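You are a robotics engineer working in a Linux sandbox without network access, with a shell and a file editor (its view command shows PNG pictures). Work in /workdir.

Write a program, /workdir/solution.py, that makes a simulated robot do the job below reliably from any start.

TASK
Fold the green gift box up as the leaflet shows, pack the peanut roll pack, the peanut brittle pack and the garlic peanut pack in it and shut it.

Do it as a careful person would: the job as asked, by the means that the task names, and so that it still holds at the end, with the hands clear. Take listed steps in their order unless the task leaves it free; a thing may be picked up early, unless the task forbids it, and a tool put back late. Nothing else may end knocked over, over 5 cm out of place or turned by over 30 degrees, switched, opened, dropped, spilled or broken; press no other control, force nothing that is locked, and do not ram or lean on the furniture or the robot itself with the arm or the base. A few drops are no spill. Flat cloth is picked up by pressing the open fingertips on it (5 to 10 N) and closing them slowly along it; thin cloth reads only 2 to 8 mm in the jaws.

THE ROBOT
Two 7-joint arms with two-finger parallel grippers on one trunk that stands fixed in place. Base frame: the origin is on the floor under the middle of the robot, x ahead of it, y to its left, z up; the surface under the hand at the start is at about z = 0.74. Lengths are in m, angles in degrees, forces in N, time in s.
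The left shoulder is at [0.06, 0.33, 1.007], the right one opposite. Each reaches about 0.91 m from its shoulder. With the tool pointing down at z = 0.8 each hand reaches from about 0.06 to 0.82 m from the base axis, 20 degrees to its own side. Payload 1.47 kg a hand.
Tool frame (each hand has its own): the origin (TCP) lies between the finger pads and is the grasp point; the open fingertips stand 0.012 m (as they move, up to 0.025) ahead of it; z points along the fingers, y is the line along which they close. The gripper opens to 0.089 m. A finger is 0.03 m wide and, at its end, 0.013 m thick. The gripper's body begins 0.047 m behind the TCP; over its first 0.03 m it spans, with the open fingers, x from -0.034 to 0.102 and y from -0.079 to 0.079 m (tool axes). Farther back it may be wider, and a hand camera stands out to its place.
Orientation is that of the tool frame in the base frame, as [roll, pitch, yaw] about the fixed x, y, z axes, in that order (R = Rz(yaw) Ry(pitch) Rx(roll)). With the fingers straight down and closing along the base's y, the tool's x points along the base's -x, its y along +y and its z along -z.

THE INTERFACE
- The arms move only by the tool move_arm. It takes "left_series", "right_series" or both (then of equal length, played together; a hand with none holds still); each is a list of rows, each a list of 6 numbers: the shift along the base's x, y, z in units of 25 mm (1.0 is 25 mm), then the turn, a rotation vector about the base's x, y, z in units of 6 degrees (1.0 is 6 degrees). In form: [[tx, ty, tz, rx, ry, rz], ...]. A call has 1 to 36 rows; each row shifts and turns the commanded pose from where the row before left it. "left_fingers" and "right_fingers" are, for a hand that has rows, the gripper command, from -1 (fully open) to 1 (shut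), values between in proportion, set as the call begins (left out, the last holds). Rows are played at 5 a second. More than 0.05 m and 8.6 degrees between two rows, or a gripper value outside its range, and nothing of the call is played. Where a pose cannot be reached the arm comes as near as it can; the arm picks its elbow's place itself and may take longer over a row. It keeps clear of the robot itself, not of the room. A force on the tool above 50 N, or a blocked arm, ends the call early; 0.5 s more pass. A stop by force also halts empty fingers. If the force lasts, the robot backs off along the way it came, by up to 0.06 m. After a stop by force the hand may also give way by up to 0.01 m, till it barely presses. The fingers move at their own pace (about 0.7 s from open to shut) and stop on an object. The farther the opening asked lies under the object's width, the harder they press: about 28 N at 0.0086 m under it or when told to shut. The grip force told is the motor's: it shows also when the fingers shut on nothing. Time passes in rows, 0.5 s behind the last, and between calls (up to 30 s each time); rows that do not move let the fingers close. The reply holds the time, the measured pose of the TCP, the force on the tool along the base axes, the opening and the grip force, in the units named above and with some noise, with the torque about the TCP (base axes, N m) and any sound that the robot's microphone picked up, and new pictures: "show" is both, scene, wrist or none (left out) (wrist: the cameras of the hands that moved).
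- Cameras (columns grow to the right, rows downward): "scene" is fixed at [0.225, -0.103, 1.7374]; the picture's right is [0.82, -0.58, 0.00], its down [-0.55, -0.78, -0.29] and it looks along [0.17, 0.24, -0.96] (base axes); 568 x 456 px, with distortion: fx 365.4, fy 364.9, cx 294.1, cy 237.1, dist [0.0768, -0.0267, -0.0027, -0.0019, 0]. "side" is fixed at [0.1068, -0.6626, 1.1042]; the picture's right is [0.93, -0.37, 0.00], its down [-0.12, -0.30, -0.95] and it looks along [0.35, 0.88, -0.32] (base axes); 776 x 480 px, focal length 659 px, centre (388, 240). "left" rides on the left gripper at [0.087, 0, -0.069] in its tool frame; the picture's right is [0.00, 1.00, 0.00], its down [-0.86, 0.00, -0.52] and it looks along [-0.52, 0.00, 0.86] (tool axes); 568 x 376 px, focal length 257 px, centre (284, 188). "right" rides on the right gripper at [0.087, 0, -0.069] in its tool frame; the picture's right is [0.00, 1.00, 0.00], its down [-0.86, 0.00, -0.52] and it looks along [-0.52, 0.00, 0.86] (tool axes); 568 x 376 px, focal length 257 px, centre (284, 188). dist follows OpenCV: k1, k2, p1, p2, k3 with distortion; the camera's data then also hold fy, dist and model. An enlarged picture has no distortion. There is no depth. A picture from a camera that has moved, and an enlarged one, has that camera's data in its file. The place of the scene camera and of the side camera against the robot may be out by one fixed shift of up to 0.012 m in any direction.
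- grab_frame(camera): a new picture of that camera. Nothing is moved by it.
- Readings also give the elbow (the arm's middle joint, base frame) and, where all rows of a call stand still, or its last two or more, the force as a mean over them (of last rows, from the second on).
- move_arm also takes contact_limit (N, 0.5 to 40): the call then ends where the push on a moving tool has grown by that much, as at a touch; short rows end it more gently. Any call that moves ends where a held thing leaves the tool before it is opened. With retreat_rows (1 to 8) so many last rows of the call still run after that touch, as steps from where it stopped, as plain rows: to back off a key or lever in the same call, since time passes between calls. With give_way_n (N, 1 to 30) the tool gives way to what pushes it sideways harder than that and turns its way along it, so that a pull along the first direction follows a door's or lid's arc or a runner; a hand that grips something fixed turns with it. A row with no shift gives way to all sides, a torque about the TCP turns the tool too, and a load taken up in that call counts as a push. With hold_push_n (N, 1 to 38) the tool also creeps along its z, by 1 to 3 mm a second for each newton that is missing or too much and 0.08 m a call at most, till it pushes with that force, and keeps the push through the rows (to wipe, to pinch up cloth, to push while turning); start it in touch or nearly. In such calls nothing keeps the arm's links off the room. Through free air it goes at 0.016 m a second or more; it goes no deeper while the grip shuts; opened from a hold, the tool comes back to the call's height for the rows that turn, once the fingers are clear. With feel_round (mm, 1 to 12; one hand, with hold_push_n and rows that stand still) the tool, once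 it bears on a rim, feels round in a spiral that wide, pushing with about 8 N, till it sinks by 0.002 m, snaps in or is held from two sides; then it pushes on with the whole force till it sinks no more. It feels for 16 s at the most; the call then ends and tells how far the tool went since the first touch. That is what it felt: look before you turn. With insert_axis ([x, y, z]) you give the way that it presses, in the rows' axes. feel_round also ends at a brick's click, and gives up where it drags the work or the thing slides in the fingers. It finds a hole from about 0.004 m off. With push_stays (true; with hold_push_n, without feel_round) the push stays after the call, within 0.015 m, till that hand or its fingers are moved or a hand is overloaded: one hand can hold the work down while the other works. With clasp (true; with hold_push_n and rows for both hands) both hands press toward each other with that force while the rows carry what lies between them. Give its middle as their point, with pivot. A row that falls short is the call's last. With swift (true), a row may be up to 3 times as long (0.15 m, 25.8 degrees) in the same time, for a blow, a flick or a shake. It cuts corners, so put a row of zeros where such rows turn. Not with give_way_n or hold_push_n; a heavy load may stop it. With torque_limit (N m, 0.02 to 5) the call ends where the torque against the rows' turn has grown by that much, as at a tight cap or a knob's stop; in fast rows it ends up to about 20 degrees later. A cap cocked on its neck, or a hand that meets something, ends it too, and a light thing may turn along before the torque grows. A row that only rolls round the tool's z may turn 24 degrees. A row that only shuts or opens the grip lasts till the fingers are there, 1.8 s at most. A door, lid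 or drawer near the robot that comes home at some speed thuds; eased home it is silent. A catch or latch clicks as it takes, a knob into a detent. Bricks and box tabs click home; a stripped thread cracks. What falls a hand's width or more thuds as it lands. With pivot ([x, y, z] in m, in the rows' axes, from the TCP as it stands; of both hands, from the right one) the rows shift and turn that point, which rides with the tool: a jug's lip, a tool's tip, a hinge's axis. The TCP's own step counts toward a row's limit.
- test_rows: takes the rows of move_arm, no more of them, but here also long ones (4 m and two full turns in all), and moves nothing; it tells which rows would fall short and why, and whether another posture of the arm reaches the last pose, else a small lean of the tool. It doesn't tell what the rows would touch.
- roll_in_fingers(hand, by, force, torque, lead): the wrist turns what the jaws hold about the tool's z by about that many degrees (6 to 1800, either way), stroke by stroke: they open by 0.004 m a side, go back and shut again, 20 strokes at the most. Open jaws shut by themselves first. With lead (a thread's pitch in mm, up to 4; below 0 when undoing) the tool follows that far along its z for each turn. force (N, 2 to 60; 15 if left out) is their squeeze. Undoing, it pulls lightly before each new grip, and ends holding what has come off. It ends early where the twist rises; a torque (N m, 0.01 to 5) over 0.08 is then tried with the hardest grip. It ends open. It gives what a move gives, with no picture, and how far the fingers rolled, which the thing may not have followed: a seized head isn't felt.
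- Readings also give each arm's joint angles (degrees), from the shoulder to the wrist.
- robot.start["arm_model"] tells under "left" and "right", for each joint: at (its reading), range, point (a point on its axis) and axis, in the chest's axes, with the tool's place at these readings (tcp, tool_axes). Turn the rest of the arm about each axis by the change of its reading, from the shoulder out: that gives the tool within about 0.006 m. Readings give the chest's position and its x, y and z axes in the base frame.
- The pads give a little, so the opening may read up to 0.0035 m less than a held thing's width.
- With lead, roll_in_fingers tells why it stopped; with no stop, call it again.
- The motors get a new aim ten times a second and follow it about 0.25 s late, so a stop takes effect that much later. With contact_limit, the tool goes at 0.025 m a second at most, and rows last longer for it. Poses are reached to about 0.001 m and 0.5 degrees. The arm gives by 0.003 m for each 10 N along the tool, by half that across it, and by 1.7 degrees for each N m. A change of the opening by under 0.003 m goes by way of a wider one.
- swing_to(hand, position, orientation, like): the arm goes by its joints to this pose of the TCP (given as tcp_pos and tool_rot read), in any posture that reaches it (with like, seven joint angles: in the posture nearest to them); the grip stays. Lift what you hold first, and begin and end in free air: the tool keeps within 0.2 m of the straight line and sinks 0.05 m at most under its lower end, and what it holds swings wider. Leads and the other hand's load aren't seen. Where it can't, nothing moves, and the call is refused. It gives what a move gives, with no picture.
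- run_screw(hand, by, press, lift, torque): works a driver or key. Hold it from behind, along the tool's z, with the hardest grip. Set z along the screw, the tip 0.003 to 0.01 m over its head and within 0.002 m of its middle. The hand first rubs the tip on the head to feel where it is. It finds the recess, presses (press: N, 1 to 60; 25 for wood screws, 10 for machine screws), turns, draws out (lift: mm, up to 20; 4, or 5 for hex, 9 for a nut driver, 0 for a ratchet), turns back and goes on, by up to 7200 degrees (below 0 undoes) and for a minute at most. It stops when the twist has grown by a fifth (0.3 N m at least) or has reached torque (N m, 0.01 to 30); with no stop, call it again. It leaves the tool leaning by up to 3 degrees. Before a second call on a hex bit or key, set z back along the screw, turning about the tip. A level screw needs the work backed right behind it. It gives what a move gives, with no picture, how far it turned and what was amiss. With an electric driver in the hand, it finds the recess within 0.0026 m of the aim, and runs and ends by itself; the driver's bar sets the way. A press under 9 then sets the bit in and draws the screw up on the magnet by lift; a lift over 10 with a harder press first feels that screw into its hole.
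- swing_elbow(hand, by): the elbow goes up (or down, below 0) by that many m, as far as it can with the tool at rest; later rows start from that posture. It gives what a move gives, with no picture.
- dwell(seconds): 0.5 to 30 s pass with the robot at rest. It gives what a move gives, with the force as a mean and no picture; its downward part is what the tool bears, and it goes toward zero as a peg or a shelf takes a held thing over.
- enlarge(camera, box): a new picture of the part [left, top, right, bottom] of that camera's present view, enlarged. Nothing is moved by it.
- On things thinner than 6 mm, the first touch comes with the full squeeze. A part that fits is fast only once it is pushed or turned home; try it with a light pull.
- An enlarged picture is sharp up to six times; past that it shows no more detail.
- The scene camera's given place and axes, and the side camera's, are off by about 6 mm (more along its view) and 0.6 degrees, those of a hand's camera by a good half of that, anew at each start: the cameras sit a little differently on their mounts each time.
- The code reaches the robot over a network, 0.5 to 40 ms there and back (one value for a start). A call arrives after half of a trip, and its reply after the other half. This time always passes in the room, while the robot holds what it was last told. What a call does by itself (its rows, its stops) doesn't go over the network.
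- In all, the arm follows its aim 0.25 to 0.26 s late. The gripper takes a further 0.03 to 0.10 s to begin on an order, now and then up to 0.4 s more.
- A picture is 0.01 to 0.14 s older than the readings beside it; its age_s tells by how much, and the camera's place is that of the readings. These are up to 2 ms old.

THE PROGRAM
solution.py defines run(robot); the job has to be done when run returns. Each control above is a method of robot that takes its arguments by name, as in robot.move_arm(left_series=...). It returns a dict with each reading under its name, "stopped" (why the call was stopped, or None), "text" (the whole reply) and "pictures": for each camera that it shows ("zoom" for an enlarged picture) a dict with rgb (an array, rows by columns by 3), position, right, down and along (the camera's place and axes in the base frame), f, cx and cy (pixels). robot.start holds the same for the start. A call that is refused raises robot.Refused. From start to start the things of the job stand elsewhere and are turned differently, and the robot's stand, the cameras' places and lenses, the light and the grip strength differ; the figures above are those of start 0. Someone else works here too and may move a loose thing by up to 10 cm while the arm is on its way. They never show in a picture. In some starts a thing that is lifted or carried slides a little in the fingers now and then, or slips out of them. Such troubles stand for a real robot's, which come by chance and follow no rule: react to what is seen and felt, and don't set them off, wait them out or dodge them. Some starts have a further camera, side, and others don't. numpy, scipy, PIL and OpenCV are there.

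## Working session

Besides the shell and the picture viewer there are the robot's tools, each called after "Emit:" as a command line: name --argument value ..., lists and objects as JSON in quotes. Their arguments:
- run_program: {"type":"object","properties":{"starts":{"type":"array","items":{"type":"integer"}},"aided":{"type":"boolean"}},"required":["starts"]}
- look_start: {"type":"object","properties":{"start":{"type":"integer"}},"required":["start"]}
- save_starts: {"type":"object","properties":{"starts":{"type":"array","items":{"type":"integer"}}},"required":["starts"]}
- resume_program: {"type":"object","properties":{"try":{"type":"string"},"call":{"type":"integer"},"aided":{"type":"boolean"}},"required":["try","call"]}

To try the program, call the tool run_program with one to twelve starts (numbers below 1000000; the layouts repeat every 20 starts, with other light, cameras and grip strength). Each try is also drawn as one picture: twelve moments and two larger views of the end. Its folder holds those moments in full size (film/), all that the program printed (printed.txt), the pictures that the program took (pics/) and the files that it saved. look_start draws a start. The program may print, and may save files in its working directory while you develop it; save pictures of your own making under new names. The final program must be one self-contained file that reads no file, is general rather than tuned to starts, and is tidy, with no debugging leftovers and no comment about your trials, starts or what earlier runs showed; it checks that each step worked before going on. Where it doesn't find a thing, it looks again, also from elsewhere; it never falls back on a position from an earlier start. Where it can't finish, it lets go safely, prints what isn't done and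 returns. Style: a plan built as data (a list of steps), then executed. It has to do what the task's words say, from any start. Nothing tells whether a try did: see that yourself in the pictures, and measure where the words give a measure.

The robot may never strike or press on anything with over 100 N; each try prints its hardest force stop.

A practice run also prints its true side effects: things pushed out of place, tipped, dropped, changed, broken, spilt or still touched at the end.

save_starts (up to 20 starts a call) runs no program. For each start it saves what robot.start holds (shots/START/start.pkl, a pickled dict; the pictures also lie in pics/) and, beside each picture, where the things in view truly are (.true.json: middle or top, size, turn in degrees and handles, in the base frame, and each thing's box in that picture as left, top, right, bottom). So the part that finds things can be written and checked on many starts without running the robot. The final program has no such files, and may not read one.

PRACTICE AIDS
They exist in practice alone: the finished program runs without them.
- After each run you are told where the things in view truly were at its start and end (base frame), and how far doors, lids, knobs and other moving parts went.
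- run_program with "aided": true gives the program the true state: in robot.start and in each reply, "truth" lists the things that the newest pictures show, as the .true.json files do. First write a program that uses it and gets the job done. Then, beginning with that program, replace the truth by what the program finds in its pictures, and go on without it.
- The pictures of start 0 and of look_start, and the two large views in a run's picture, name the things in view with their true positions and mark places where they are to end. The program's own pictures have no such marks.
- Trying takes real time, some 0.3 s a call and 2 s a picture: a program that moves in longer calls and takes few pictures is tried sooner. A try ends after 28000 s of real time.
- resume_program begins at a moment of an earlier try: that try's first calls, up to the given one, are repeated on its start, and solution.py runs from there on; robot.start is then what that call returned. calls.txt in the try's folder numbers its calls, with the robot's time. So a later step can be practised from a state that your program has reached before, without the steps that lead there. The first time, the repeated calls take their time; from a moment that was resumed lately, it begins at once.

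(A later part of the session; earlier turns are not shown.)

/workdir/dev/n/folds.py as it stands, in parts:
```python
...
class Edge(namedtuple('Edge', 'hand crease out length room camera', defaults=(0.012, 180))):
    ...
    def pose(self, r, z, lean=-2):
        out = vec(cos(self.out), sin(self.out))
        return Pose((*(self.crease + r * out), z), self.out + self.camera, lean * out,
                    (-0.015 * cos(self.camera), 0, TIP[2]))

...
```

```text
truly, at the end (base frame, m): green gift box middle [0.479, 0.029, 0.741], turned -84.0 degrees; peanut roll pack middle [0.478, 0.089, 0.752], turned -174.0 degrees; green gift box inside top [0.483, 0.03, 0.742], turned -84.0 degrees; peanut brittle pack middle [0.489, -0.029, 0.752], turned -174.0 degrees; garlic peanut pack middle [0.486, 0.03, 0.752], turned -174.0 degrees; green gift box tuck flap middle [0.433, 0.024, 0.812], turned to 96.4 degrees (shut 90.0, open 0.0); green gift box left wall top middle [0.47, 0.12, 0.798], turned to 86.2 degrees (shut 90.0, open 0.0); green gift box left lid wing middle [0.47, 0.113, 0.798], turned to 92.1 degrees (shut 90.0, open 0.0); green gift box lid middle [0.488, 0.03, 0.817], turned to 72.7 degrees (shut 90.0, open 0.0); green gift box right lid wing middle [0.488, -0.055, 0.798], turned to 90.5 degrees (shut 90.0, open 0.0); green gift box right wall top middle [0.489, -0.061, 0.798], turned to 85.3 degrees (shut 90.0, open 0.0); green gift box left back ear middle [0.502, 0.123, 0.77], turned to 89.4 degrees (shut 90.0, open 0.0); green gift box left inner wall middle [0.47, 0.117, 0.77], turned to 93.1 degrees (shut 90.0, open 0.0); green gift box left outer wall middle [0.469, 0.122, 0.77], turned to 89.5 degrees (shut 90.0, open 0.0); green gift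 box front wall middle [0.425, 0.024, 0.769], turned to 88.4 degrees (shut 90.0, open 0.0); gift box leaflet middle [0.764, 0.102, 0.873], turned -93.0 degrees
truly, parts that move: green gift box back wall turns from 90 (shut) to 0 (open) degrees: -0 at the start, -0.2 to 151 on the way, 85.5 at the end; green gift box right outer wall turns from 90 (shut) to 0 (open) degrees: -0 at the start, -0.4 to 90.7 on the way, 89.5 at the end; green gift box right back ear turns from 90 (shut) to 0 (open) degrees: 0 at the start, -13.1 to 153.2 on the way, 89.4 at the end; green gift box right wall top turns from 90 (shut) to 0 (open) degrees: 0 at the start, -2.8 to 87.9 on the way, 85.3 at the end; green gift box front wall turns from 90 (shut) to 0 (open) degrees: 0 at the start, 0 to 149.5 on the way, 88.4 at the end; green gift box right front ear turns from 90 (shut) to 0 (open) degrees: -0 at the start, -10.1 to 153.5 on the way, 89.5 at the end; green gift box right inner wall turns from 90 (shut) to 0 (open) degrees: 0 at the start, 0 to 136.8 on the way, 94.9 at the end; green gift box lid turns from 90 (shut) to 0 (open) degrees: -0 at the start, -55.1 to 75 on the way, 72.7 at the end
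Trying to shut the lid: cycle.
The box is folded, packed and shut.
END 500 t=1032 real=1789

start 48: the program ran to its end; ended at 1001 s after 486 calls; force stops 0; side effects: none; picture: runs/067_start48/film.png
truly, at the start (base frame, m): green gift box middle [0.563, 0.14, 0.741], turned -26.0 degrees; peanut roll pack middle [0.61, -0.249, 0.754], turned 152.0 degrees; green gift box inside top [0.564, 0.144, 0.742], turned -26.0 degrees; peanut brittle pack middle [0.569, -0.32, 0.754], turned 149.0 degrees; garlic peanut pack middle [0.527, -0.391, 0.754], turned 146.0 degrees; green gift box left front ear middle [0.425, 0.118, 0.741], turned to -0.0 degrees (shut 90.0, open 0.0); green gift box left outer wall middle [0.453, 0.194, 0.741], turned to -0.0 degrees (shut 90.0, open 0.0); green gift box left wall top middle [0.426, 0.207, 0.741], turned to 0.0 degrees (shut 90.0, open 0.0); green gift box left inner wall middle [0.398, 0.221, 0.741], turned to 0.0 degrees (shut 90.0, open 0.0); green gift box front wall middle [0.527, 0.067, 0.741], turned to 0.0 degrees (shut 90.0, open 0.0); green gift box left back ear middle [0.496, 0.263, 0.741], turned to 0.0 degrees (shut 90.0, open 0.0); green gift box back wall middle [0.599, 0.214, 0.741], turned to -0.0 degrees (shut 90.0, open 0.0); green gift box left lid wing middle [0.54, 0.334, 0.741], turned to 0.0 degrees (shut 90.0, open 0.0); green gift box right front ear middle [0.63, 0.017, 0.741], turned to -0.0 degrees (shut 90.0, open 0.0); snack tray middle [0.569, -0.32, 0.746], turned 150.0 degrees; green gift box right outer wall middle [0.672, 0.086, 0.741], turned to -0.0 degrees (shut 90.0, open 0.0)
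truly, at the end (base frame, m): green gift box middle [0.474, 0.051, 0.741], turned -83.0 degrees; peanut roll pack middle [0.474, 0.11, 0.752], turned -175.0 degrees; green gift box inside top [0.478, 0.051, 0.742], turned -83.0 degrees; peanut brittle pack middle [0.488, -0.003, 0.752], turned -173.0 degrees; garlic peanut pack middle [0.482, 0.054, 0.752], turned -174.0 degrees; green gift box tuck flap middle [0.426, 0.045, 0.813], turned to 91.8 degrees (shut 90.0, open 0.0); green gift box left wall top middle [0.463, 0.142, 0.798], turned to 86.6 degrees (shut 90.0, open 0.0); green gift box left lid wing middle [0.464, 0.135, 0.798], turned to 91.7 degrees (shut 90.0, open 0.0); green gift box lid middle [0.483, 0.052, 0.817], turned to 72.7 degrees (shut 90.0, open 0.0); green gift box right lid wing middle [0.484, -0.034, 0.798], turned to 89.9 degrees (shut 90.0, open 0.0); green gift box right wall top middle [0.484, -0.04, 0.798], turned to 85.2 degrees (shut 90.0, open 0.0); green gift box left back ear middle [0.495, 0.145, 0.77], turned to 89.4 degrees (shut 90.0, open 0.0); green gift box front wall middle [0.417, 0.044, 0.769], turned to 83.7 degrees (shut 90.0, open 0.0); green gift box left inner wall middle [0.463, 0.139, 0.77], turned to 92.7 degrees (shut 90.0, open 0.0); green gift box left outer wall middle [0.463, 0.144, 0.77], turned to 89.5 degrees (shut 90.0, open 0.0); green gift box right front ear middle [0.451, -0.043, 0.77], turned to 89.4 degrees (shut 90.0, open 0.0)
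truly, parts that move: green gift box left front ear turns from 90 (shut) to 0 (open) degrees: -0 at the start, -9.1 to 146.6 on the way, 89.4 at the end; green gift box left outer wall turns from 90 (shut) to 0 (open) degrees: -0 at the start, -0.1 to 93.3 on the way, 89.5 at the end; green gift box left wall top turns from 90 (shut) to 0 (open) degrees: 0 at the start, -2.9 to 88.1 on the way, 86.6 at the end; green gift box left inner wall turns from 90 (shut) to 0 (open) degrees: 0 at the start, 0 to 139.5 on the way, 92.7 at the end; green gift box front wall turns from 90 (shut) to 0 (open) degrees: 0 at the start, 0 to 148.5 on the way, 83.7 at the end; green gift box left back ear turns from 90 (shut) to 0 (open) degrees: 0 at the start, -11.9 to 150.8 on the way, 89.4 at the end; green gift box back wall turns from 90 (shut) to 0 (open) degrees: -0 at the start, -0.1 to 150 on the way, 85.4 at the end; green gift box left lid wing turns from 90 (shut) to 0 (open) degrees: 0 at the start, -0.2 to 153.6 on the way, 91.7 at the end
Trying to shut the lid: cycle.
The box is folded, packed and shut.
END 486 t=1001 real=1705

start 49: the program ran to its end; ended at 832 s after 413 calls; force stops 0; side effects: none; picture: runs/067_start49/film.png
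truly, at the start (base frame, m): green gift box middle [0.54, 0.117, 0.741], turned -52.0 degrees; peanut roll pack middle [0.665, -0.211, 0.754], turned -173.0 degrees; green gift box inside top [0.543, 0.12, 0.742], turned -52.0 degrees; peanut brittle pack middle [0.672, -0.293, 0.754], turned -176.0 degrees; garlic peanut pack middle [0.678, -0.374, 0.754], turned -179.0 degrees; green gift box left front ear middle [0.406, 0.157, 0.741], turned to -0.0 degrees (shut 90.0, open 0.0); green gift box front wall middle [0.476, 0.067, 0.741], turned to 0.0 degrees (shut 90.0, open 0.0); green gift box left outer wall middle [0.464, 0.213, 0.741], turned to -0.0 degrees (shut 90.0, open 0.0); green gift box left wall top middle [0.445, 0.237, 0.741], turned to 0.0 degrees (shut 90.0, open 0.0); green gift box left inner wall middle [0.426, 0.261, 0.741], turned to 0.0 degrees (shut 90.0, open 0.0); green gift box left back ear middle [0.532, 0.257, 0.741], turned to 0.0 degrees (shut 90.0, open 0.0); green gift box back wall middle [0.604, 0.168, 0.741], turned to -0.0 degrees (shut 90.0, open 0.0); green gift box right front ear middle [0.548, -0.022, 0.741], turned to -0.0 degrees (shut 90.0, open 0.0); green gift box right outer wall middle [0.615, 0.022, 0.741], turned to -0.0 degrees (shut 90.0, open 0.0); green gift box right wall top middle [0.635, -0.002, 0.741], turned to 0.0 degrees (shut 90.0, open 0.0); green gift box right back ear middle [0.674, 0.078, 0.741], turned to 0.0 degrees (shut 90.0, open 0.0)
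truly, at the end (base frame, m): green gift box middle [0.478, 0.051, 0.741], turned -85.0 degrees; peanut roll pack middle [0.661, -0.241, 0.754], turned -177.0 degrees; green gift box inside top [0.482, 0.051, 0.742], turned -85.0 degrees; peanut brittle pack middle [0.672, -0.293, 0.754], turned -176.0 degrees; garlic peanut pack middle [0.679, -0.374, 0.754], turned -179.0 degrees; green gift box tuck flap middle [0.542, 0.057, 0.928], turned to 5.8 degrees (shut 90.0, open 0.0); green gift box left lid wing middle [0.531, 0.162, 0.851], turned to -1.1 degrees (shut 90.0, open 0.0); green gift box lid middle [0.54, 0.056, 0.85], turned to 3.1 degrees (shut 90.0, open 0.0); green gift box left wall top middle [0.47, 0.142, 0.798], turned to 88.2 degrees (shut 90.0, open 0.0); green gift box right lid wing middle [0.537, -0.046, 0.852], turned to 37.6 degrees (shut 90.0, open 0.0); green gift box left back ear middle [0.503, 0.145, 0.77], turned to 89.4 degrees (shut 90.0, open 0.0); green gift box right wall top middle [0.487, -0.04, 0.798], turned to 88.9 degrees (shut 90.0, open 0.0); green gift box left outer wall middle [0.47, 0.144, 0.77], turned to 89.5 degrees (shut 90.0, open 0.0); green gift box left inner wall middle [0.47, 0.139, 0.77], turned to 91.1 degrees (shut 90.0, open 0.0); green gift box front wall middle [0.424, 0.046, 0.769], turned to 86.6 degrees (shut 90.0, open 0.0); green gift box right front ear middle [0.455, -0.043, 0.769], turned to 89.4 degrees (shut 90.0, open 0.0)
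truly, parts that move: green gift box left front ear turns from 90 (shut) to 0 (open) degrees: -0 at the start, -9.3 to 147.9 on the way, 89.4 at the end; green gift box front wall turns from 90 (shut) to 0 (open) degrees: 0 at the start, 0 to 148.8 on the way, 86.6 at the end; green gift box left outer wall turns from 90 (shut) to 0 (open) degrees: -0 at the start, -0.1 to 93 on the way, 89.5 at the end; green gift box left wall top turns from 90 (shut) to 0 (open) degrees: 0 at the start, -3 to 89.4 on the way, 88.2 at the end; green gift box left inner wall turns from 90 (shut) to 0 (open) degrees: 0 at the start, 0 to 138 on the way, 91.1 at the end; green gift box left back ear turns from 90 (shut) to 0 (open) degrees: 0 at the start, -10.9 to 149.7 on the way, 89.4 at the end; green gift box back wall turns from 90 (shut) to 0 (open) degrees: -0 at the start, -0.1 to 149.1 on the way, 83.9 at the end; green gift box right front ear turns from 90 (shut) to 0 (open) degrees: -0 at the start, -9.3 to 159.9 on the way, 89.4 at the end
Trying to put the roll pack in the box: the fingers do not pass round the roll pack.
Trying to put the roll pack in the box: the fingers do not pass round the roll pack.
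Trying to put the roll pack in the box: the fingers do not pass round the roll pack.
Trying to put the roll pack in the box: the fingers do not pass round the roll pack.
Stopped: I could not put the roll pack in the box. Not done: put the roll pack in the box; put the brittle pack in the box; put the garlic pack in the box; fold the right lid wing; fold the left lid wing; fold the tuck flap; shut the lid; press the lid home.
END 413 t=832 real=1381

start 50: the program ran to its end; ended at 1019 s after 491 calls; force stops 0; side effects: none; picture: runs/067_start50/film.png
truly, at the start (base frame, m): green gift box middle [0.4, 0.122, 0.741], turned -27.0 degrees; peanut roll pack middle [0.387, -0.169, 0.754], turned -125.0 degrees; green gift box inside top [0.402, 0.126, 0.742], turned -27.0 degrees; peanut brittle pack middle [0.452, -0.219, 0.754], turned -128.0 degrees; garlic peanut pack middle [0.517, -0.269, 0.754], turned -131.0 degrees; snack tray middle [0.452, -0.219, 0.746], turned -127.0 degrees; green gift box back wall middle [0.437, 0.196, 0.741], turned to -0.0 degrees (shut 90.0, open 0.0); green gift box right outer wall middle [0.509, 0.067, 0.741], turned to -0.0 degrees (shut 90.0, open 0.0); large pastry sheet middle [0.694, -0.27, 0.756]; green gift box right back ear middle [0.539, 0.142, 0.741], turned to 0.0 degrees (shut 90.0, open 0.0); green gift box front wall middle [0.363, 0.049, 0.741], turned to 0.0 degrees (shut 90.0, open 0.0); green gift box right wall top middle [0.537, 0.053, 0.741], turned to 0.0 degrees (shut 90.0, open 0.0); green gift box right front ear middle [0.466, -0.001, 0.741], turned to -0.0 degrees (shut 90.0, open 0.0); green gift box right inner wall middle [0.564, 0.04, 0.741], turned to 0.0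 degrees (shut 90.0, open 0.0); green gift box lid middle [0.474, 0.268, 0.741], turned to -0.0 degrees (shut 90.0, open 0.0); green gift box right lid wing middle [0.569, 0.221, 0.741], turned to 0.0 degrees (shut 90.0, open 0.0)
truly, at the end (base frame, m): green gift box middle [0.506, 0.031, 0.741], turned -86.0 degrees; peanut roll pack middle [0.51, 0.089, 0.752], turned 3.0 degrees; green gift box inside top [0.51, 0.031, 0.742], turned -86.0 degrees; peanut brittle pack middle [0.517, -0.023, 0.752], turned 6.0 degrees; garlic peanut pack middle [0.515, 0.032, 0.752], turned 4.0 degrees; green gift box tuck flap middle [0.461, 0.028, 0.813], turned to 98.9 degrees (shut 90.0, open 0.0); green gift box left wall top middle [0.5, 0.122, 0.798], turned to 86.8 degrees (shut 90.0, open 0.0); green gift box left lid wing middle [0.5, 0.116, 0.799], turned to 88.4 degrees (shut 90.0, open 0.0); green gift box lid middle [0.516, 0.032, 0.818], turned to 72.1 degrees (shut 90.0, open 0.0); green gift box right lid wing middle [0.512, -0.054, 0.799], turned to 90.8 degrees (shut 90.0, open 0.0); green gift box right wall top middle [0.513, -0.06, 0.798], turned to 85.1 degrees (shut 90.0, open 0.0); gift box leaflet middle [0.772, 0.197, 0.873], turned -91.0 degrees; green gift box left back ear middle [0.532, 0.124, 0.77], turned to 89.4 degrees (shut 90.0, open 0.0); green gift box left inner wall middle [0.5, 0.119, 0.77], turned to 92.4 degrees (shut 90.0, open 0.0); green gift box left outer wall middle [0.5, 0.124, 0.77], turned to 89.5 degrees (shut 90.0, open 0.0); green gift box front wall middle [0.453, 0.027, 0.769], turned to 90.7 degrees (shut 90.0, open 0.0)
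truly, parts that move: green gift box back wall turns from 90 (shut) to 0 (open) degrees: -0 at the start, -0.1 to 152.4 on the way, 85.7 at the end; green gift box right outer wall turns from 90 (shut) to 0 (open) degrees: -0 at the start, -0.7 to 90.5 on the way, 89.6 at the end; green gift box right back ear turns from 90 (shut) to 0 (open) degrees: 0 at the start, -16.5 to 146.5 on the way, 89.4 at the end; green gift box front wall turns from 90 (shut) to 0 (open) degrees: 0 at the start, 0 to 148.4 on the way, 90.7 at the end; green gift box right wall top turns from 90 (shut) to 0 (open) degrees: 0 at the start, -3 to 87.4 on the way, 85.1 at the end; green gift box right front ear turns from 90 (shut) to 0 (open) degrees: -0 at the start, -8.8 to 166.6 on the way, 89.5 at the end; green gift box right inner wall turns from 90 (shut) to 0 (open) degrees: 0 at the start, 0 to 137 on the way, 95.1 at the end; green gift box lid turns from 90 (shut) to 0 (open) degrees: -0 at the start, -55.3 to 74.3 on the way, 72.1 at the end
Trying to shut the lid: cycle.
The box is folded, packed and shut.
END 491 t=1019 real=1844

start 53: the program ran to its end; ended at 1216 s after 594 calls; force stops 0; side effects: none; picture: runs/067_start53/film.png
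truly, at the start (base frame, m): green gift box middle [0.382, -0.005, 0.741], turned -121.0 degrees; peanut roll pack middle [0.512, -0.275, 0.755], turned 113.0 degrees; green gift box inside top [0.385, -0.007, 0.742], turned -121.0 degrees; peanut brittle pack middle [0.435, -0.304, 0.755], turned 110.0 degrees; garlic peanut pack middle [0.358, -0.333, 0.755], turned 107.0 degrees; green gift box left back ear middle [0.51, 0.051, 0.741], turned to -0.0 degrees (shut 90.0, open 0.0); green gift box left outer wall middle [0.445, 0.099, 0.741], turned to 0.0 degrees (shut 90.0, open 0.0); green gift box left wall top middle [0.461, 0.126, 0.741], turned to 0.0 degrees (shut 90.0, open 0.0); green gift box back wall middle [0.452, -0.048, 0.741], turned to 0.0 degrees (shut 90.0, open 0.0); green gift box left inner wall middle [0.477, 0.151, 0.741], turned to 0.0 degrees (shut 90.0, open 0.0); green gift box left front ear middle [0.373, 0.135, 0.741], turned to 0.0 degrees (shut 90.0, open 0.0); green gift box left lid wing middle [0.577, 0.0, 0.741], turned to -0.0 degrees (shut 90.0, open 0.0); green gift box front wall middle [0.312, 0.038, 0.741], turned to 0.0 degrees (shut 90.0, open 0.0); green gift box lid middle [0.521, -0.09, 0.741], turned to -0.1 degrees (shut 90.0, open 0.0); green gift box right back ear middle [0.391, -0.144, 0.741], turned to -0.0 degrees (shut 90.0, open 0.0); green gift box right outer wall middle [0.318, -0.109, 0.741], turned to -0.0 degrees (shut 90.0, open 0.0)
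truly, at the end (base frame, m): green gift box middle [0.628, -0.011, 0.741], turned -87.0 degrees; peanut roll pack middle [0.635, 0.044, 0.752], turned -176.0 degrees; green gift box inside top [0.632, -0.011, 0.742], turned -87.0 degrees; peanut brittle pack middle [0.642, -0.066, 0.752], turned 3.0 degrees; garlic peanut pack middle [0.639, -0.012, 0.752], turned 3.0 degrees; green gift box tuck flap middle [0.66, -0.009, 0.916], turned to 54.6 degrees (shut 90.0, open 0.0); green gift box left lid wing middle [0.658, 0.078, 0.851], turned to 85.0 degrees (shut 90.0, open 0.0); green gift box lid middle [0.684, -0.008, 0.85], turned to 6.9 degrees (shut 90.0, open 0.0); green gift box left wall top middle [0.623, 0.08, 0.798], turned to 86.4 degrees (shut 90.0, open 0.0); gift box leaflet middle [0.775, 0.065, 0.873], turned -87.0 degrees; green gift box left outer wall middle [0.623, 0.082, 0.77], turned to 89.5 degrees (shut 90.0, open 0.0); green gift box left inner wall middle [0.623, 0.077, 0.77], turned to 92.8 degrees (shut 90.0, open 0.0); green gift box left front ear middle [0.594, 0.078, 0.767], turned to 89.5 degrees (shut 90.0, open 0.0); green gift box left back ear middle [0.655, 0.082, 0.77], turned to 89.4 degrees (shut 90.0, open 0.0); green gift box right lid wing middle [0.667, -0.094, 0.851], turned to 90.8 degrees (shut 90.0, open 0.0); green gift box front wall middle [0.575, -0.014, 0.769], turned to 91.3 degrees (shut 90.0, open 0.0)
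truly, parts that move: green gift box left back ear turns from 90 (shut) to 0 (open) degrees: -0 at the start, -11.5 to 150.3 on the way, 89.4 at the end; green gift box left outer wall turns from 90 (shut) to 0 (open) degrees: 0 at the start, -0.1 to 93 on the way, 89.5 at the end; green gift box left wall top turns from 90 (shut) to 0 (open) degrees: 0 at the start, -3 to 88.1 on the way, 86.4 at the end; green gift box back wall turns from 90 (shut) to 0 (open) degrees: 0 at the start, -0.2 to 149.6 on the way, 85.6 at the end; green gift box left inner wall turns from 90 (shut) to 0 (open) degrees: 0 at the start, 0 to 139.4 on the way, 92.8 at the end; green gift box left front ear turns from 90 (shut) to 0 (open) degrees: 0 at the start, -10.4 to 143.8 on the way, 89.5 at the end; green gift box left lid wing turns from 90 (shut) to 0 (open) degrees: -0 at the start, -1.2 to 142.7 on the way, 85 at the end; green gift box front wall turns from 90 (shut) to 0 (open) degrees: 0 at the start, 0 to 150 on the way, 91.3 at the end
Trying to roll the right inner wall over till its tabs click: the fingers do not bear on the ears.
Trying to shut the lid: cycle.
Trying to open the lid again: the fingers do not pass round the wall.
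Trying to open the lid again: the fingers do not pass round the wall.
Trying to open the lid again: the fingers do not pass round the wall.
Stopped: I could not open the lid again. Not done: shut the lid; press the lid home.
END 594 t=1216 real=2216

start 54: the program ran to its end; ended at 1120 s after 554 calls; force stops 0; side effects: none; picture: runs/067_start54/film.png
truly, at the start (base frame, m): green gift box middle [0.393, 0.303, 0.741], turned -46.0 degrees; peanut roll pack middle [0.389, -0.213, 0.754], turned -26.0 degrees; green gift box inside top [0.396, 0.305, 0.742], turned -46.0 degrees; peanut brittle pack middle [0.427, -0.14, 0.754], turned -29.0 degrees; garlic peanut pack middle [0.466, -0.068, 0.754], turned -32.0 degrees; green gift box back wall middle [0.452, 0.36, 0.741], turned to -0.0 degrees (shut 90.0, open 0.0); snack tray middle [0.427, -0.14, 0.746], turned -28.0 degrees; green gift box left back ear middle [0.371, 0.441, 0.741], turned to 0.0 degrees (shut 90.0, open 0.0); green gift box left outer wall middle [0.308, 0.391, 0.741], turned to -0.0 degrees (shut 90.0, open 0.0); green gift box front wall middle [0.334, 0.246, 0.741], turned to 0.0 degrees (shut 90.0, open 0.0); green gift box lid middle [0.51, 0.416, 0.741], turned to -0.0 degrees (shut 90.0, open 0.0); green gift box right back ear middle [0.53, 0.276, 0.741], turned to 0.0 degrees (shut 90.0, open 0.0); green gift box right outer wall middle [0.478, 0.215, 0.741], turned to -0.0 degrees (shut 90.0, open 0.0); green gift box left wall top middle [0.287, 0.413, 0.741], turned to -0.0 degrees (shut 90.0, open 0.0); green gift box left lid wing middle [0.437, 0.493, 0.741], turned to 0.0 degrees (shut 90.0, open 0.0); green gift box left front ear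 middle [0.256, 0.329, 0.741], turned to -0.0 degrees (shut 90.0, open 0.0)
truly, at the end (base frame, m): green gift box middle [0.534, 0.137, 0.741], turned -81.0 degrees; peanut roll pack middle [0.528, 0.195, 0.752], turned -169.0 degrees; green gift box inside top [0.538, 0.138, 0.742], turned -81.0 degrees; peanut brittle pack middle [0.548, 0.08, 0.752], turned -170.0 degrees; garlic peanut pack middle [0.541, 0.139, 0.752], turned 9.0 degrees; green gift box left wall top middle [0.52, 0.227, 0.798], turned to 86.6 degrees (shut 90.0, open 0.0); green gift box left lid wing middle [0.523, 0.221, 0.779], turned to 90.5 degrees (shut 90.0, open 0.0); green gift box lid middle [0.539, 0.138, 0.8], turned to 90.5 degrees (shut 90.0, open 0.0); green gift box left back ear middle [0.551, 0.232, 0.769], turned to 89.4 degrees (shut 90.0, open 0.0); green gift box left inner wall middle [0.52, 0.224, 0.77], turned to 92.6 degrees (shut 90.0, open 0.0); green gift box left outer wall middle [0.52, 0.229, 0.77], turned to 89.5 degrees (shut 90.0, open 0.0); green gift box right wall top middle [0.549, 0.047, 0.798], turned to 85.3 degrees (shut 90.0, open 0.0); green gift box tuck flap middle [0.485, 0.129, 0.777], turned to 87.9 degrees (shut 90.0, open 0.0); green gift box left front ear middle [0.489, 0.222, 0.769], turned to 89.4 degrees (shut 90.0, open 0.0); green gift box back wall middle [0.589, 0.146, 0.77], turned to 86.9 degrees (shut 90.0, open 0.0); green gift box front wall middle [0.48, 0.128, 0.769], turned to 86.2 degrees (shut 90.0, open 0.0)
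truly, parts that move: green gift box back wall turns from 90 (shut) to 0 (open) degrees: -0 at the start, -0.1 to 150.3 on the way, 86.9 at the end; green gift box left back ear turns from 90 (shut) to 0 (open) degrees: 0 at the start, -12.2 to 151.5 on the way, 89.4 at the end; green gift box left outer wall turns from 90 (shut) to 0 (open) degrees: -0 at the start, -0.1 to 92.8 on the way, 89.5 at the end; green gift box front wall turns from 90 (shut) to 0 (open) degrees: 0 at the start, 0 to 149.2 on the way, 86.2 at the end; green gift box lid turns from 90 (shut) to 0 (open) degrees: -0 at the start, -54 to 91.8 on the way, 90.5 at the end; green gift box right back ear turns from 90 (shut) to 0 (open) degrees: 0 at the start, -12.2 to 151.7 on the way, 89.4 at the end; green gift box right outer wall turns from 90 (shut) to 0 (open) degrees: -0 at the start, -0.1 to 90.6 on the way, 89.5 at the end; green gift box left wall top turns from 90 (shut) to 0 (open) degrees: -0 at the start, -3 to 88.2 on the way, 86.6 at the end
Trying to shut the lid: cycle.
Trying to shut the lid: cycle.
The box is folded, packed and shut.
END 554 t=1120 real=1948

start 55: the program ran to its end; ended at 1148 s after 581 calls; force stops 1, the hardest at 50 N; side effects: none; picture: runs/067_start55/film.png
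truly, at the start (base frame, m): green gift box middle [0.422, 0.135, 0.741], turned -35.0 degrees; peanut roll pack middle [0.562, -0.283, 0.754], turned 122.0 degrees; green gift box inside top [0.424, 0.138, 0.742], turned -35.0 degrees; peanut brittle pack middle [0.492, -0.325, 0.754], turned 119.0 degrees; garlic peanut pack middle [0.421, -0.366, 0.754], turned 116.0 degrees; green gift box front wall middle [0.375, 0.068, 0.741], turned to 0.0 degrees (shut 90.0, open 0.0); green gift box left front ear middle [0.282, 0.135, 0.741], turned to -0.0 degrees (shut 90.0, open 0.0); green gift box right front ear middle [0.469, 0.003, 0.741], turned to -0.0 degrees (shut 90.0, open 0.0); green gift box left outer wall middle [0.322, 0.205, 0.741], turned to -0.0 degrees (shut 90.0, open 0.0); green gift box right outer wall middle [0.522, 0.065, 0.741], turned to -0.0 degrees (shut 90.0, open 0.0); green gift box back wall middle [0.469, 0.202, 0.741], turned to -0.0 degrees (shut 90.0, open 0.0); snack tray middle [0.492, -0.325, 0.746], turned 120.0 degrees; green gift box left wall top middle [0.297, 0.223, 0.741], turned to -0.0 degrees (shut 90.0, open 0.0); green gift box right wall top middle [0.547, 0.047, 0.741], turned to 0.0 degrees (shut 90.0, open 0.0); green gift box left back ear middle [0.375, 0.266, 0.741], turned to 0.0 degrees (shut 90.0, open 0.0); green gift box right back ear middle [0.562, 0.135, 0.741], turned to 0.0 degrees (shut 90.0, open 0.0)
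truly, at the end (base frame, m): green gift box middle [0.503, 0.056, 0.741], turned -79.0 degrees; peanut roll pack middle [0.5, 0.114, 0.752], turned -170.0 degrees; green gift box inside top [0.507, 0.057, 0.742], turned -79.0 degrees; peanut brittle pack middle [0.522, 0.006, 0.752], turned -169.0 degrees; garlic peanut pack middle [0.512, 0.059, 0.752], turned 10.0 degrees; green gift box left wall top middle [0.485, 0.146, 0.798], turned to 86.6 degrees (shut 90.0, open 0.0); green gift box left lid wing middle [0.488, 0.14, 0.776], turned to 88.9 degrees (shut 90.0, open 0.0); green gift box lid middle [0.506, 0.057, 0.797], turned to 93.3 degrees (shut 90.0, open 0.0); green gift box left back ear middle [0.516, 0.151, 0.769], turned to 89.5 degrees (shut 90.0, open 0.0); green gift box left inner wall middle [0.486, 0.143, 0.77], turned to 92.7 degrees (shut 90.0, open 0.0); green gift box left outer wall middle [0.485, 0.148, 0.77], turned to 89.5 degrees (shut 90.0, open 0.0); green gift box left front ear middle [0.456, 0.14, 0.767], turned to 89.5 degrees (shut 90.0, open 0.0); green gift box right wall top middle [0.52, -0.033, 0.798], turned to 85.0 degrees (shut 90.0, open 0.0); green gift box back wall middle [0.556, 0.067, 0.77], turned to 88.0 degrees (shut 90.0, open 0.0); green gift box front wall middle [0.451, 0.046, 0.769], turned to 91.3 degrees (shut 90.0, open 0.0); green gift box tuck flap middle [0.453, 0.046, 0.77], turned to 86.1 degrees (shut 90.0, open 0.0)
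truly, parts that move: green gift box front wall turns from 90 (shut) to 0 (open) degrees: 0 at the start, 0 to 148.8 on the way, 91.3 at the end; green gift box left front ear turns from 90 (shut) to 0 (open) degrees: -0 at the start, -9.5 to 150.1 on the way, 89.5 at the end; green gift box right front ear turns from 90 (shut) to 0 (open) degrees: -0 at the start, -9.5 to 166.1 on the way, 89.5 at the end; green gift box left outer wall turns from 90 (shut) to 0 (open) degrees: -0 at the start, -0.1 to 93.4 on the way, 89.5 at the end; green gift box right outer wall turns from 90 (shut) to 0 (open) degrees: -0 at the start, -0.6 to 90.4 on the way, 89.6 at the end; green gift box back wall turns from 90 (shut) to 0 (open) degrees: -0 at the start, -0 to 149.5 on the way, 88 at the end; green gift box left wall top turns from 90 (shut) to 0 (open) degrees: -0 at the start, -3 to 88.1 on the way, 86.6 at the end; green gift box right wall top turns from 90 (shut) to 0 (open) degrees: 0 at the start, -3 to 87.4 on the way, 85 at the end
Trying to raise the right outer wall: stopped in row 1 (left hand): the force on the tool passed its limit at 50 N (the readings are from after the stop); the commanded pose is now the measured one.
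Trying to shut the lid: cycle.
Trying to shut the lid: cycle.
The box is folded, packed and shut.
END 581 t=1148 real=2069

start 56: the program ran to its end; ended at 1140 s after 584 calls; force stops 0; side effects: none; picture: runs/067_start56/film.png
truly, at the start (base frame, m): green gift box middle [0.371, 0.064, 0.741], turned -79.0 degrees; peanut roll pack middle [0.399, -0.278, 0.754], turned -94.0 degrees; green gift box inside top [0.375, 0.065, 0.742], turned -79.0 degrees; peanut brittle pack middle [0.48, -0.286, 0.754], turned -97.0 degrees; garlic peanut pack middle [0.562, -0.295, 0.754], turned -100.0 degrees; green gift box back wall middle [0.451, 0.081, 0.741], turned to -0.0 degrees (shut 90.0, open 0.0); green gift box lid middle [0.531, 0.097, 0.741], turned to -0.0 degrees (shut 90.0, open 0.0); green gift box left back ear middle [0.427, 0.192, 0.741], turned to 0.0 degrees (shut 90.0, open 0.0); green gift box right back ear middle [0.472, -0.032, 0.741], turned to 0.0 degrees (shut 90.0, open 0.0); green gift box left lid wing middle [0.511, 0.201, 0.741], turned to 0.0 degrees (shut 90.0, open 0.0); green gift box right lid wing middle [0.553, -0.007, 0.741], turned to 0.0 degrees (shut 90.0, open 0.0); green gift box left outer wall middle [0.347, 0.184, 0.741], turned to -0.0 degrees (shut 90.0, open 0.0); green gift box right outer wall middle [0.395, -0.055, 0.741], turned to -0.0 degrees (shut 90.0, open 0.0); green gift box tuck flap middle [0.607, 0.112, 0.741], turned to -0.0 degrees (shut 90.0, open 0.0); green gift box front wall middle [0.291, 0.048, 0.741], turned to 0.0 degrees (shut 90.0, open 0.0); green gift box left wall top middle [0.341, 0.214, 0.741], turned to 0.0 degrees (shut 90.0, open 0.0)
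truly, at the end (base frame, m): green gift box middle [0.461, 0.059, 0.741], turned -69.0 degrees; peanut roll pack middle [0.446, 0.113, 0.752], turned 20.0 degrees; green gift box inside top [0.465, 0.06, 0.742], turned -69.0 degrees; peanut brittle pack middle [0.485, 0.008, 0.752], turned 20.0 degrees; garlic peanut pack middle [0.469, 0.062, 0.752], turned 20.0 degrees; green gift box left wall top middle [0.429, 0.144, 0.798], turned to 86.7 degrees (shut 90.0, open 0.0); green gift box right wall top middle [0.493, -0.027, 0.798], turned to 83.9 degrees (shut 90.0, open 0.0); green gift box lid middle [0.465, 0.06, 0.797], turned to 94.1 degrees (shut 90.0, open 0.0); green gift box front wall middle [0.408, 0.039, 0.769], turned to 83.4 degrees (shut 90.0, open 0.0); green gift box tuck flap middle [0.414, 0.041, 0.77], turned to 84.8 degrees (shut 90.0, open 0.0); green gift box left back ear middle [0.459, 0.155, 0.769], turned to 89.4 degrees (shut 90.0, open 0.0); green gift box left lid wing middle [0.434, 0.139, 0.775], turned to 91.3 degrees (shut 90.0, open 0.0); green gift box back wall middle [0.512, 0.078, 0.77], turned to 87.3 degrees (shut 90.0, open 0.0); green gift box right front ear middle [0.462, -0.038, 0.77], turned to 89.4 degrees (shut 90.0, open 0.0); green gift box left inner wall middle [0.43, 0.142, 0.77], turned to 92.6 degrees (shut 90.0, open 0.0); green gift box left outer wall middle [0.428, 0.146, 0.77], turned to 89.5 degrees (shut 90.0, open 0.0)
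truly, parts that move: green gift box back wall turns from 90 (shut) to 0 (open) degrees: -0 at the start, -0.1 to 150.1 on the way, 87.3 at the end; green gift box lid turns from 90 (shut) to 0 (open) degrees: -0 at the start, -55.8 to 94.9 on the way, 94.1 at the end; green gift box left back ear turns from 90 (shut) to 0 (open) degrees: 0 at the start, -12.3 to 150.1 on the way, 89.4 at the end; green gift box right back ear turns from 90 (shut) to 0 (open) degrees: 0 at the start, -12.3 to 155.3 on the way, 89.4 at the end; green gift box left lid wing turns from 90 (shut) to 0 (open) degrees: 0 at the start, -1.7 to 153.7 on the way, 91.3 at the end; green gift box right lid wing turns from 90 (shut) to 0 (open) degrees: 0 at the start, 0 to 153.5 on the way, 90.6 at the end; green gift box left outer wall turns from 90 (shut) to 0 (open) degrees: -0 at the start, -0.1 to 93.2 on the way, 89.5 at the end; green gift box right outer wall turns from 90 (shut) to 0 (open) degrees: -0 at the start, -0.1 to 90.5 on the way, 89.5 at the end
Lifting the hands to look: swing_to was refused: it found no way there; nothing moved.
Trying to shut the lid: cycle.
Trying to shut the lid: cycle.
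The box is folded, packed and shut.
END 584 t=1140 real=2074

start 57: the program ran to its end; ended at 1114 s after 533 calls; force stops 0; side effects: none; picture: runs/067_start57/film.png
truly, at the start (base frame, m): green gift box middle [0.363, 0.29, 0.741], turned -78.0 degrees; peanut roll pack middle [0.456, -0.16, 0.754], turned -3.0 degrees; green gift box inside top [0.367, 0.291, 0.742], turned -78.0 degrees; peanut brittle pack middle [0.463, -0.079, 0.754], turned -6.0 degrees; garlic peanut pack middle [0.471, 0.003, 0.754], turned -9.0 degrees; snack tray middle [0.463, -0.079, 0.746], turned -5.0 degrees; green gift box back wall middle [0.443, 0.307, 0.741], turned to -0.0 degrees (shut 90.0, open 0.0); green gift box left back ear middle [0.418, 0.418, 0.741], turned to 0.0 degrees (shut 90.0, open 0.0); green gift box right inner wall middle [0.4, 0.111, 0.741], turned to 0.0 degrees (shut 90.0, open 0.0); green gift box left outer wall middle [0.338, 0.41, 0.741], turned to -0.0 degrees (shut 90.0, open 0.0); green gift box lid middle [0.522, 0.323, 0.741], turned to -0.0 degrees (shut 90.0, open 0.0); green gift box left lid wing middle [0.502, 0.428, 0.741], turned to 0.0 degrees (shut 90.0, open 0.0); green gift box left wall top middle [0.332, 0.44, 0.741], turned to 0.0 degrees (shut 90.0, open 0.0); green gift box left inner wall middle [0.326, 0.47, 0.741], turned to 0.0 degrees (shut 90.0, open 0.0); green gift box right wall top middle [0.394, 0.141, 0.741], turned to 0.0 degrees (shut 90.0, open 0.0); green gift box front wall middle [0.283, 0.274, 0.741], turned to 0.0 degrees (shut 90.0, open 0.0)
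truly, at the end (base frame, m): green gift box middle [0.498, 0.191, 0.741], turned -83.0 degrees; peanut roll pack middle [0.502, 0.247, 0.752], turned -174.0 degrees; green gift box inside top [0.502, 0.191, 0.742], turned -83.0 degrees; peanut brittle pack middle [0.515, 0.134, 0.752], turned 7.0 degrees; garlic peanut pack middle [0.508, 0.192, 0.752], turned 6.0 degrees; green gift box tuck flap middle [0.452, 0.185, 0.814], turned to 103.2 degrees (shut 90.0, open 0.0); green gift box left wall top middle [0.487, 0.281, 0.798], turned to 86.6 degrees (shut 90.0, open 0.0); green gift box left lid wing middle [0.484, 0.275, 0.8], turned to 89.4 degrees (shut 90.0, open 0.0); green gift box lid middle [0.504, 0.191, 0.819], turned to 67.6 degrees (shut 90.0, open 0.0); green gift box right lid wing middle [0.504, 0.105, 0.8], turned to 87.8 degrees (shut 90.0, open 0.0); green gift box right wall top middle [0.509, 0.1, 0.798], turned to 84.9 degrees (shut 90.0, open 0.0); green gift box left back ear middle [0.517, 0.285, 0.768], turned to 89.5 degrees (shut 90.0, open 0.0); green gift box left inner wall middle [0.487, 0.278, 0.77], turned to 92.7 degrees (shut 90.0, open 0.0); green gift box left outer wall middle [0.487, 0.284, 0.77], turned to 89.5 degrees (shut 90.0, open 0.0); green gift box front wall middle [0.445, 0.184, 0.769], turned to 90.8 degrees (shut 90.0, open 0.0); green gift box right front ear middle [0.479, 0.097, 0.768], turned to 89.5 degrees (shut 90.0, open 0.0)
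truly, parts that move: green gift box back wall turns from 90 (shut) to 0 (open) degrees: -0 at the start, -0.2 to 148.5 on the way, 89.2 at the end; green gift box left back ear turns from 90 (shut) to 0 (open) degrees: 0 at the start, -10.1 to 152.1 on the way, 89.5 at the end; green gift box right inner wall turns from 90 (shut) to 0 (open) degrees: 0 at the start, 0 to 132.3 on the way, 95.3 at the end; green gift box left outer wall turns from 90 (shut) to 0 (open) degrees: -0 at the start, -0.1 to 93.4 on the way, 89.5 at the end; green gift box lid turns from 90 (shut) to 0 (open) degrees: -0 at the start, -55.2 to 69.9 on the way, 67.6 at the end; green gift box left lid wing turns from 90 (shut) to 0 (open) degrees: 0 at the start, -0.7 to 149.7 on the way, 89.4 at the end; green gift box left wall top turns from 90 (shut) to 0 (open) degrees: 0 at the start, -3 to 88.1 on the way, 86.6 at the end; green gift box left inner wall turns from 90 (shut) to 0 (open) degrees: 0 at the start, 0 to 137.6 on the way, 92.7 at the end
Trying to shut the lid: cycle.
The box is folded, packed and shut.
END 533 t=1114 real=1903

start 59: the program ran to its end; ended at 1163 s after 574 calls; force stops 1, the hardest at 50 N; side effects: none; picture: runs/067_start59/film.png
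truly, at the start (base frame, m): green gift box middle [0.452, 0.217, 0.741], turned -35.0 degrees; peanut roll pack middle [0.449, -0.182, 0.754], turned -17.0 degrees; green gift box inside top [0.454, 0.22, 0.742], turned -35.0 degrees; peanut brittle pack middle [0.476, -0.105, 0.754], turned -20.0 degrees; garlic peanut pack middle [0.502, -0.027, 0.754], turned -23.0 degrees; green gift box back wall middle [0.499, 0.284, 0.741], turned to -0.0 degrees (shut 90.0, open 0.0); green gift box front wall middle [0.406, 0.15, 0.741], turned to 0.0 degrees (shut 90.0, open 0.0); green gift box left outer wall middle [0.352, 0.286, 0.741], turned to -0.0 degrees (shut 90.0, open 0.0); green gift box left back ear middle [0.404, 0.348, 0.741], turned to 0.0 degrees (shut 90.0, open 0.0); green gift box left front ear middle [0.312, 0.215, 0.741], turned to -0.0 degrees (shut 90.0, open 0.0); green gift box left wall top middle [0.326, 0.303, 0.741], turned to 0.0 degrees (shut 90.0, open 0.0); green gift box right outer wall middle [0.553, 0.147, 0.741], turned to -0.0 degrees (shut 90.0, open 0.0); green gift box right back ear middle [0.592, 0.218, 0.741], turned to 0.0 degrees (shut 90.0, open 0.0); green gift box right front ear middle [0.501, 0.086, 0.741], turned to -0.0 degrees (shut 90.0, open 0.0); green gift box lid middle [0.545, 0.351, 0.741], turned to -0.0 degrees (shut 90.0, open 0.0); green gift box left inner wall middle [0.301, 0.321, 0.741], turned to 0.0 degrees (shut 90.0, open 0.0)
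truly, at the end (base frame, m): green gift box middle [0.498, 0.159, 0.741], turned -80.0 degrees; peanut roll pack middle [0.493, 0.215, 0.752], turned -171.0 degrees; green gift box inside top [0.502, 0.159, 0.742], turned -80.0 degrees; peanut brittle pack middle [0.51, 0.108, 0.752], turned 11.0 degrees; garlic peanut pack middle [0.495, 0.159, 0.752], turned 10.0 degrees; green gift box left wall top middle [0.483, 0.249, 0.798], turned to 87.0 degrees (shut 90.0, open 0.0); green gift box left lid wing middle [0.486, 0.243, 0.776], turned to 88.9 degrees (shut 90.0, open 0.0); green gift box left back ear middle [0.514, 0.254, 0.769], turned to 89.4 degrees (shut 90.0, open 0.0); green gift box lid middle [0.501, 0.159, 0.798], turned to 93.0 degrees (shut 90.0, open 0.0); green gift box left inner wall middle [0.483, 0.246, 0.77], turned to 92.3 degrees (shut 90.0, open 0.0); green gift box left outer wall middle [0.482, 0.251, 0.77], turned to 89.5 degrees (shut 90.0, open 0.0); green gift box right wall top middle [0.513, 0.069, 0.798], turned to 86.3 degrees (shut 90.0, open 0.0); green gift box tuck flap middle [0.448, 0.15, 0.772], turned to 86.2 degrees (shut 90.0, open 0.0); green gift box left front ear middle [0.452, 0.243, 0.768], turned to 89.5 degrees (shut 90.0, open 0.0); green gift box front wall middle [0.444, 0.15, 0.769], turned to 88.7 degrees (shut 90.0, open 0.0); green gift box back wall middle [0.552, 0.168, 0.77], turned to 87.3 degrees (shut 90.0, open 0.0)
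truly, parts that move: green gift box back wall turns from 90 (shut) to 0 (open) degrees: -0 at the start, -0.1 to 151.1 on the way, 87.3 at the end; green gift box front wall turns from 90 (shut) to 0 (open) degrees: 0 at the start, 0 to 148.3 on the way, 88.7 at the end; green gift box left outer wall turns from 90 (shut) to 0 (open) degrees: -0 at the start, -0.1 to 93 on the way, 89.5 at the end; green gift box left back ear turns from 90 (shut) to 0 (open) degrees: 0 at the start, -13.5 to 150.4 on the way, 89.4 at the end; green gift box left front ear turns from 90 (shut) to 0 (open) degrees: -0 at the start, -8.9 to 149.8 on the way, 89.5 at the end; green gift box left wall top turns from 90 (shut) to 0 (open) degrees: 0 at the start, -3.2 to 88.5 on the way, 87 at the end; green gift box right outer wall turns from 90 (shut) to 0 (open) degrees: -0 at the start, -1.1 to 90.5 on the way, 89.5 at the end; green gift box right back ear turns from 90 (shut) to 0 (open) degrees: 0 at the start, -13.5 to 154.7 on the way, 89.5 at the end
Trying to raise the right outer wall: stopped in row 1 (left hand): the force on the tool passed its limit at 50 N (the readings are from after the stop); the commanded pose is now the measured one.
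Trying to shut the lid: cycle.
Trying to shut the lid: cycle.
The box is folded, packed and shut.
END 574 t=1163 real=1976
```

```bash
cd /workdir; cat > dev/lid.sh <<'E'
#!/bin/bash
# lid.sh run : log from the first shut on
awk '/shut the lid/{f=1} f' /workdir/runs/$1/log.txt | sed -E 's/\(the readings are.*//; s/; the commanded pose.*//; s/ real=[0-9]+//; s/\[\(.*//; s/ +/ /g; s/\[ /[/g; s/\. / /g; s/\.\]/]/g; s/the //g; s/(LT|RT|LI|RI)=[0-9]+ ?//g; s/array//' | awk '$1=="."{printf "\n%s",$0; next} $1=="="{$1="";$2=""; printf " =%s",$0; next} {printf "\n%s",$0}' | sed -E 's/(\[[-0-9 ]+\]) \[[-0-9 ]+\] (\[[-0-9 ]+\]) \[[-0-9 ]+\] ([0-9.]+) [0-9.]+/\1 \2 \3/' | cut -c1-150
E
chmod +x dev/lid.sh; for s in 43 48 50 57; do dev/lid.sh 067_start$s; done
```

```text
# 464 shut lid t=997
  469 lid caught [1 0 1] [-20 55 168] 44.2 =  LW=92 B=85 L=-3 F=88 T=91 RW=90 (([-0.1, -0.6]), 0)
  473 lid held [0 0 2] [-20 15 137] 40.7 =  LW=92 B=85 L=21 F=88 T=105 RW=90 (([-0.1, -0.6]), 0)
  477 lid free [-1 0 1] [-20 15 137] 40.7 =  LW=92 B=85 L=21 F=88 T=106 RW=90 (([-0.1, -0.6]), 0)
  480 lid [0 -1 2] [-20 -12 99] 40.8 =  LW=92 B=85 L=51 F=88 T=114 RW=90 (([-0.1, -0.6]), 0)
  483 lid [0 -1 1] [-20 -19 79] 40.8 =  LW=92 B=85 L=68 F=88 T=109 RW=90 (([0.2, 2.4]), 0)
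  486 lid [-1 1 0] [-20 -23 74] 40.8 =  LW=92 B=85 L=74 F=88 T=103 RW=90 (([0.1, 1.4]), 0)
  491 lid open jaws [-1 1 1] [-20 -44 72] 74.6 =  LW=92 B=86 L=73 F=88 T=96 RW=90 (([0.3, -6.7]), 1)
  494 halt [1 0 0] [-20 -46 201] 74.2 [13 -1 25 119 -2 60 134] [-62 87 113 142 -90 97 -106] =  LW=92 L=73 T=96 RW=90 (([0.3, -7.7]), 1)
 > 500 look q0.82 [479 29 -84] moved [0.1 -7.4] 1 F92 B88 L122 T70 LW93 RW90 | E[-0.2 0.2] 0 F=88 L=73 T=96 

# 450 shut lid t=966
  455 lid caught [1 -1 0] [-20 54 167] 44.3 =  LW=92 B=85 L=-4 T=92 F=84 RW=90 (([-0.4, -0.1]), -1)
  459 lid held [0 0 0] [-20 14 136] 40.2 =  LW=92 L=22 T=106 F=84 RW=90 (([-0.4, -0.1]), -1)
  463 lid free [-1 0 1] [-20 14 136] 40.2 =  LW=92 B=85 L=22 T=106 F=84 RW=90 (([-0.4, -0.1]), 0)
  466 lid [1 0 1] [-19 -12 99] 40.8 =  LW=92 B=85 L=51 T=114 F=84 RW=90 (([-0.4, -0.1]), 0)
  469 lid [1 0 2] [-20 -20 79] 40.5 =  LW=92 B=85 L=69 T=109 F=84 RW=90 (([-0.2, 1.9]), 0)
  472 lid [-1 1 1] [-19 -24 73] 40.6 =  LW=92 B=85 L=75 T=102 F=84 RW=90 (([0.8, 1.8]), 0)
  477 lid open jaws [-1 1 2] [-19 -46 72] 74.5 =  LW=92 B=85 L=74 T=92 F=84 RW=90 (([-0.1, -7.1]), 1)
  480 halt [-1 0 0] [-19 -45 200] 74.0 [2 -4 33 122 1 59 131] [-56 90 113 141 -92 101 -103] =  LW=92 L=73 T=92 F=84 RW=90 (([-0.1, -7.1]), 1)
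 > 486 look q0.81 [474 51 -83] moved [0 -7.4] 1 F78 B89 L125 T69 LW93 RW90 | E[0.1 -0.3] -0 F=84 L=73 T=92 

# 455 shut lid t=985
  460 lid caught [0 1 0] [-20 56 168] 43.4 =  LW=88 L=-5 T=91 B=86 RW=91 F=91 (([-0.6, -0.2]), 0)
  464 lid held [1 1 0] [-19 16 137] 40.1 =  LW=88 L=20 T=106 B=86 RW=91 F=91 (([-0.6, -0.2]), 0)
  468 lid free [-1 -1 0] [-19 16 137] 40.7 =  LW=88 L=20 T=107 B=86 RW=91 F=91 (([-0.6, -0.2]), 0)
  471 lid [0 0 2] [-19 -11 99] 40.7 =  LW=88 L=51 T=116 B=86 RW=91 F=91 (([-0.6, -0.2]), 0)
  474 lid [1 -1 0] [-20 -18 80] 40.6 =  LW=88 L=67 T=112 B=86 RW=91 F=91 (([-1.5, 0.9]), 0)
  477 lid [-1 0 1] [-20 -22 74] 40.6 =  LW=88 L=73 T=106 B=86 RW=91 F=91 (([-1.5, 0.9]), 0)
  482 lid open jaws [0 -1 3] [-19 -44 72] 74.9 =  LW=88 L=73 T=99 B=86 RW=91 F=91 (([-2.2, -9.1]), 0)
  485 halt [0 0 0] [-19 -44 201] 74.0 [-13 6 50 113 -7 61 134] [-63 80 110 138 -87 90 -107] =  LW=88 L=72 T=99 RW=91 (([-2.2, -9.1]), 0)
 > 491 look q0.85 [506 31 -86] moved [-2.2 -8.6] 0 F92 B89 L125 T71 LW89 RW91 | E[-0 0.5] 0 L=72 T=99 

# 497 shut lid t=1081
  502 lid caught [0 1 1] [-21 50 170] 44.6 =  B=89 L=-7 LW=89 F=91 RW=84 T=89 (([-2.2, 0.7]), 0)
  506 lid held [0 -1 2] [-21 14 138] 40.5 =  B=89 L=16 LW=89 F=91 RW=84 T=107 (([-2.2, 0.7]), 0)
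  510 lid free [0 1 1] [-21 14 138] 40.5 =  B=89 L=16 LW=89 F=91 RW=84 T=107 (([-2.2, 0.7]), 0)
  513 lid [-1 0 2] [-21 -12 100] 40.5 =  B=89 L=45 LW=89 F=91 RW=88 T=117 (([-2.2, 0.7]), 0)
  516 lid [0 -2 2] [-20 -20 80] 40.5 =  B=89 L=63 LW=89 F=91 RW=88 T=113 (([-2 , 2.7]), 0)
  519 lid [-1 0 2] [-21 -25 74] 40.5 =  B=89 L=69 LW=89 F=91 RW=88 T=107 (([-3.1, 1.8]), 0)
  524 lid open jaws [0 0 0] [-20 -45 73] 74.2 =  B=89 L=68 LW=89 F=91 RW=88 T=103 (([-2.9, -6.3]), 1)
  527 halt [0 0 0] [-21 -46 202] 74.2 [-30 -18 45 131 13 60 103] [-20 10 63 126 -35 38 -118] =  L=68 LW=89 RW=88 T=103 (([-2.9, -6.3]), 1)
 > 533 look q0.81 [498 189 -83] moved [-1.4 -6.9] 1 F88 B92 L127 T66 LW89 RW86 | E[1.5 -0.6] -0 L=68 T=103 
```

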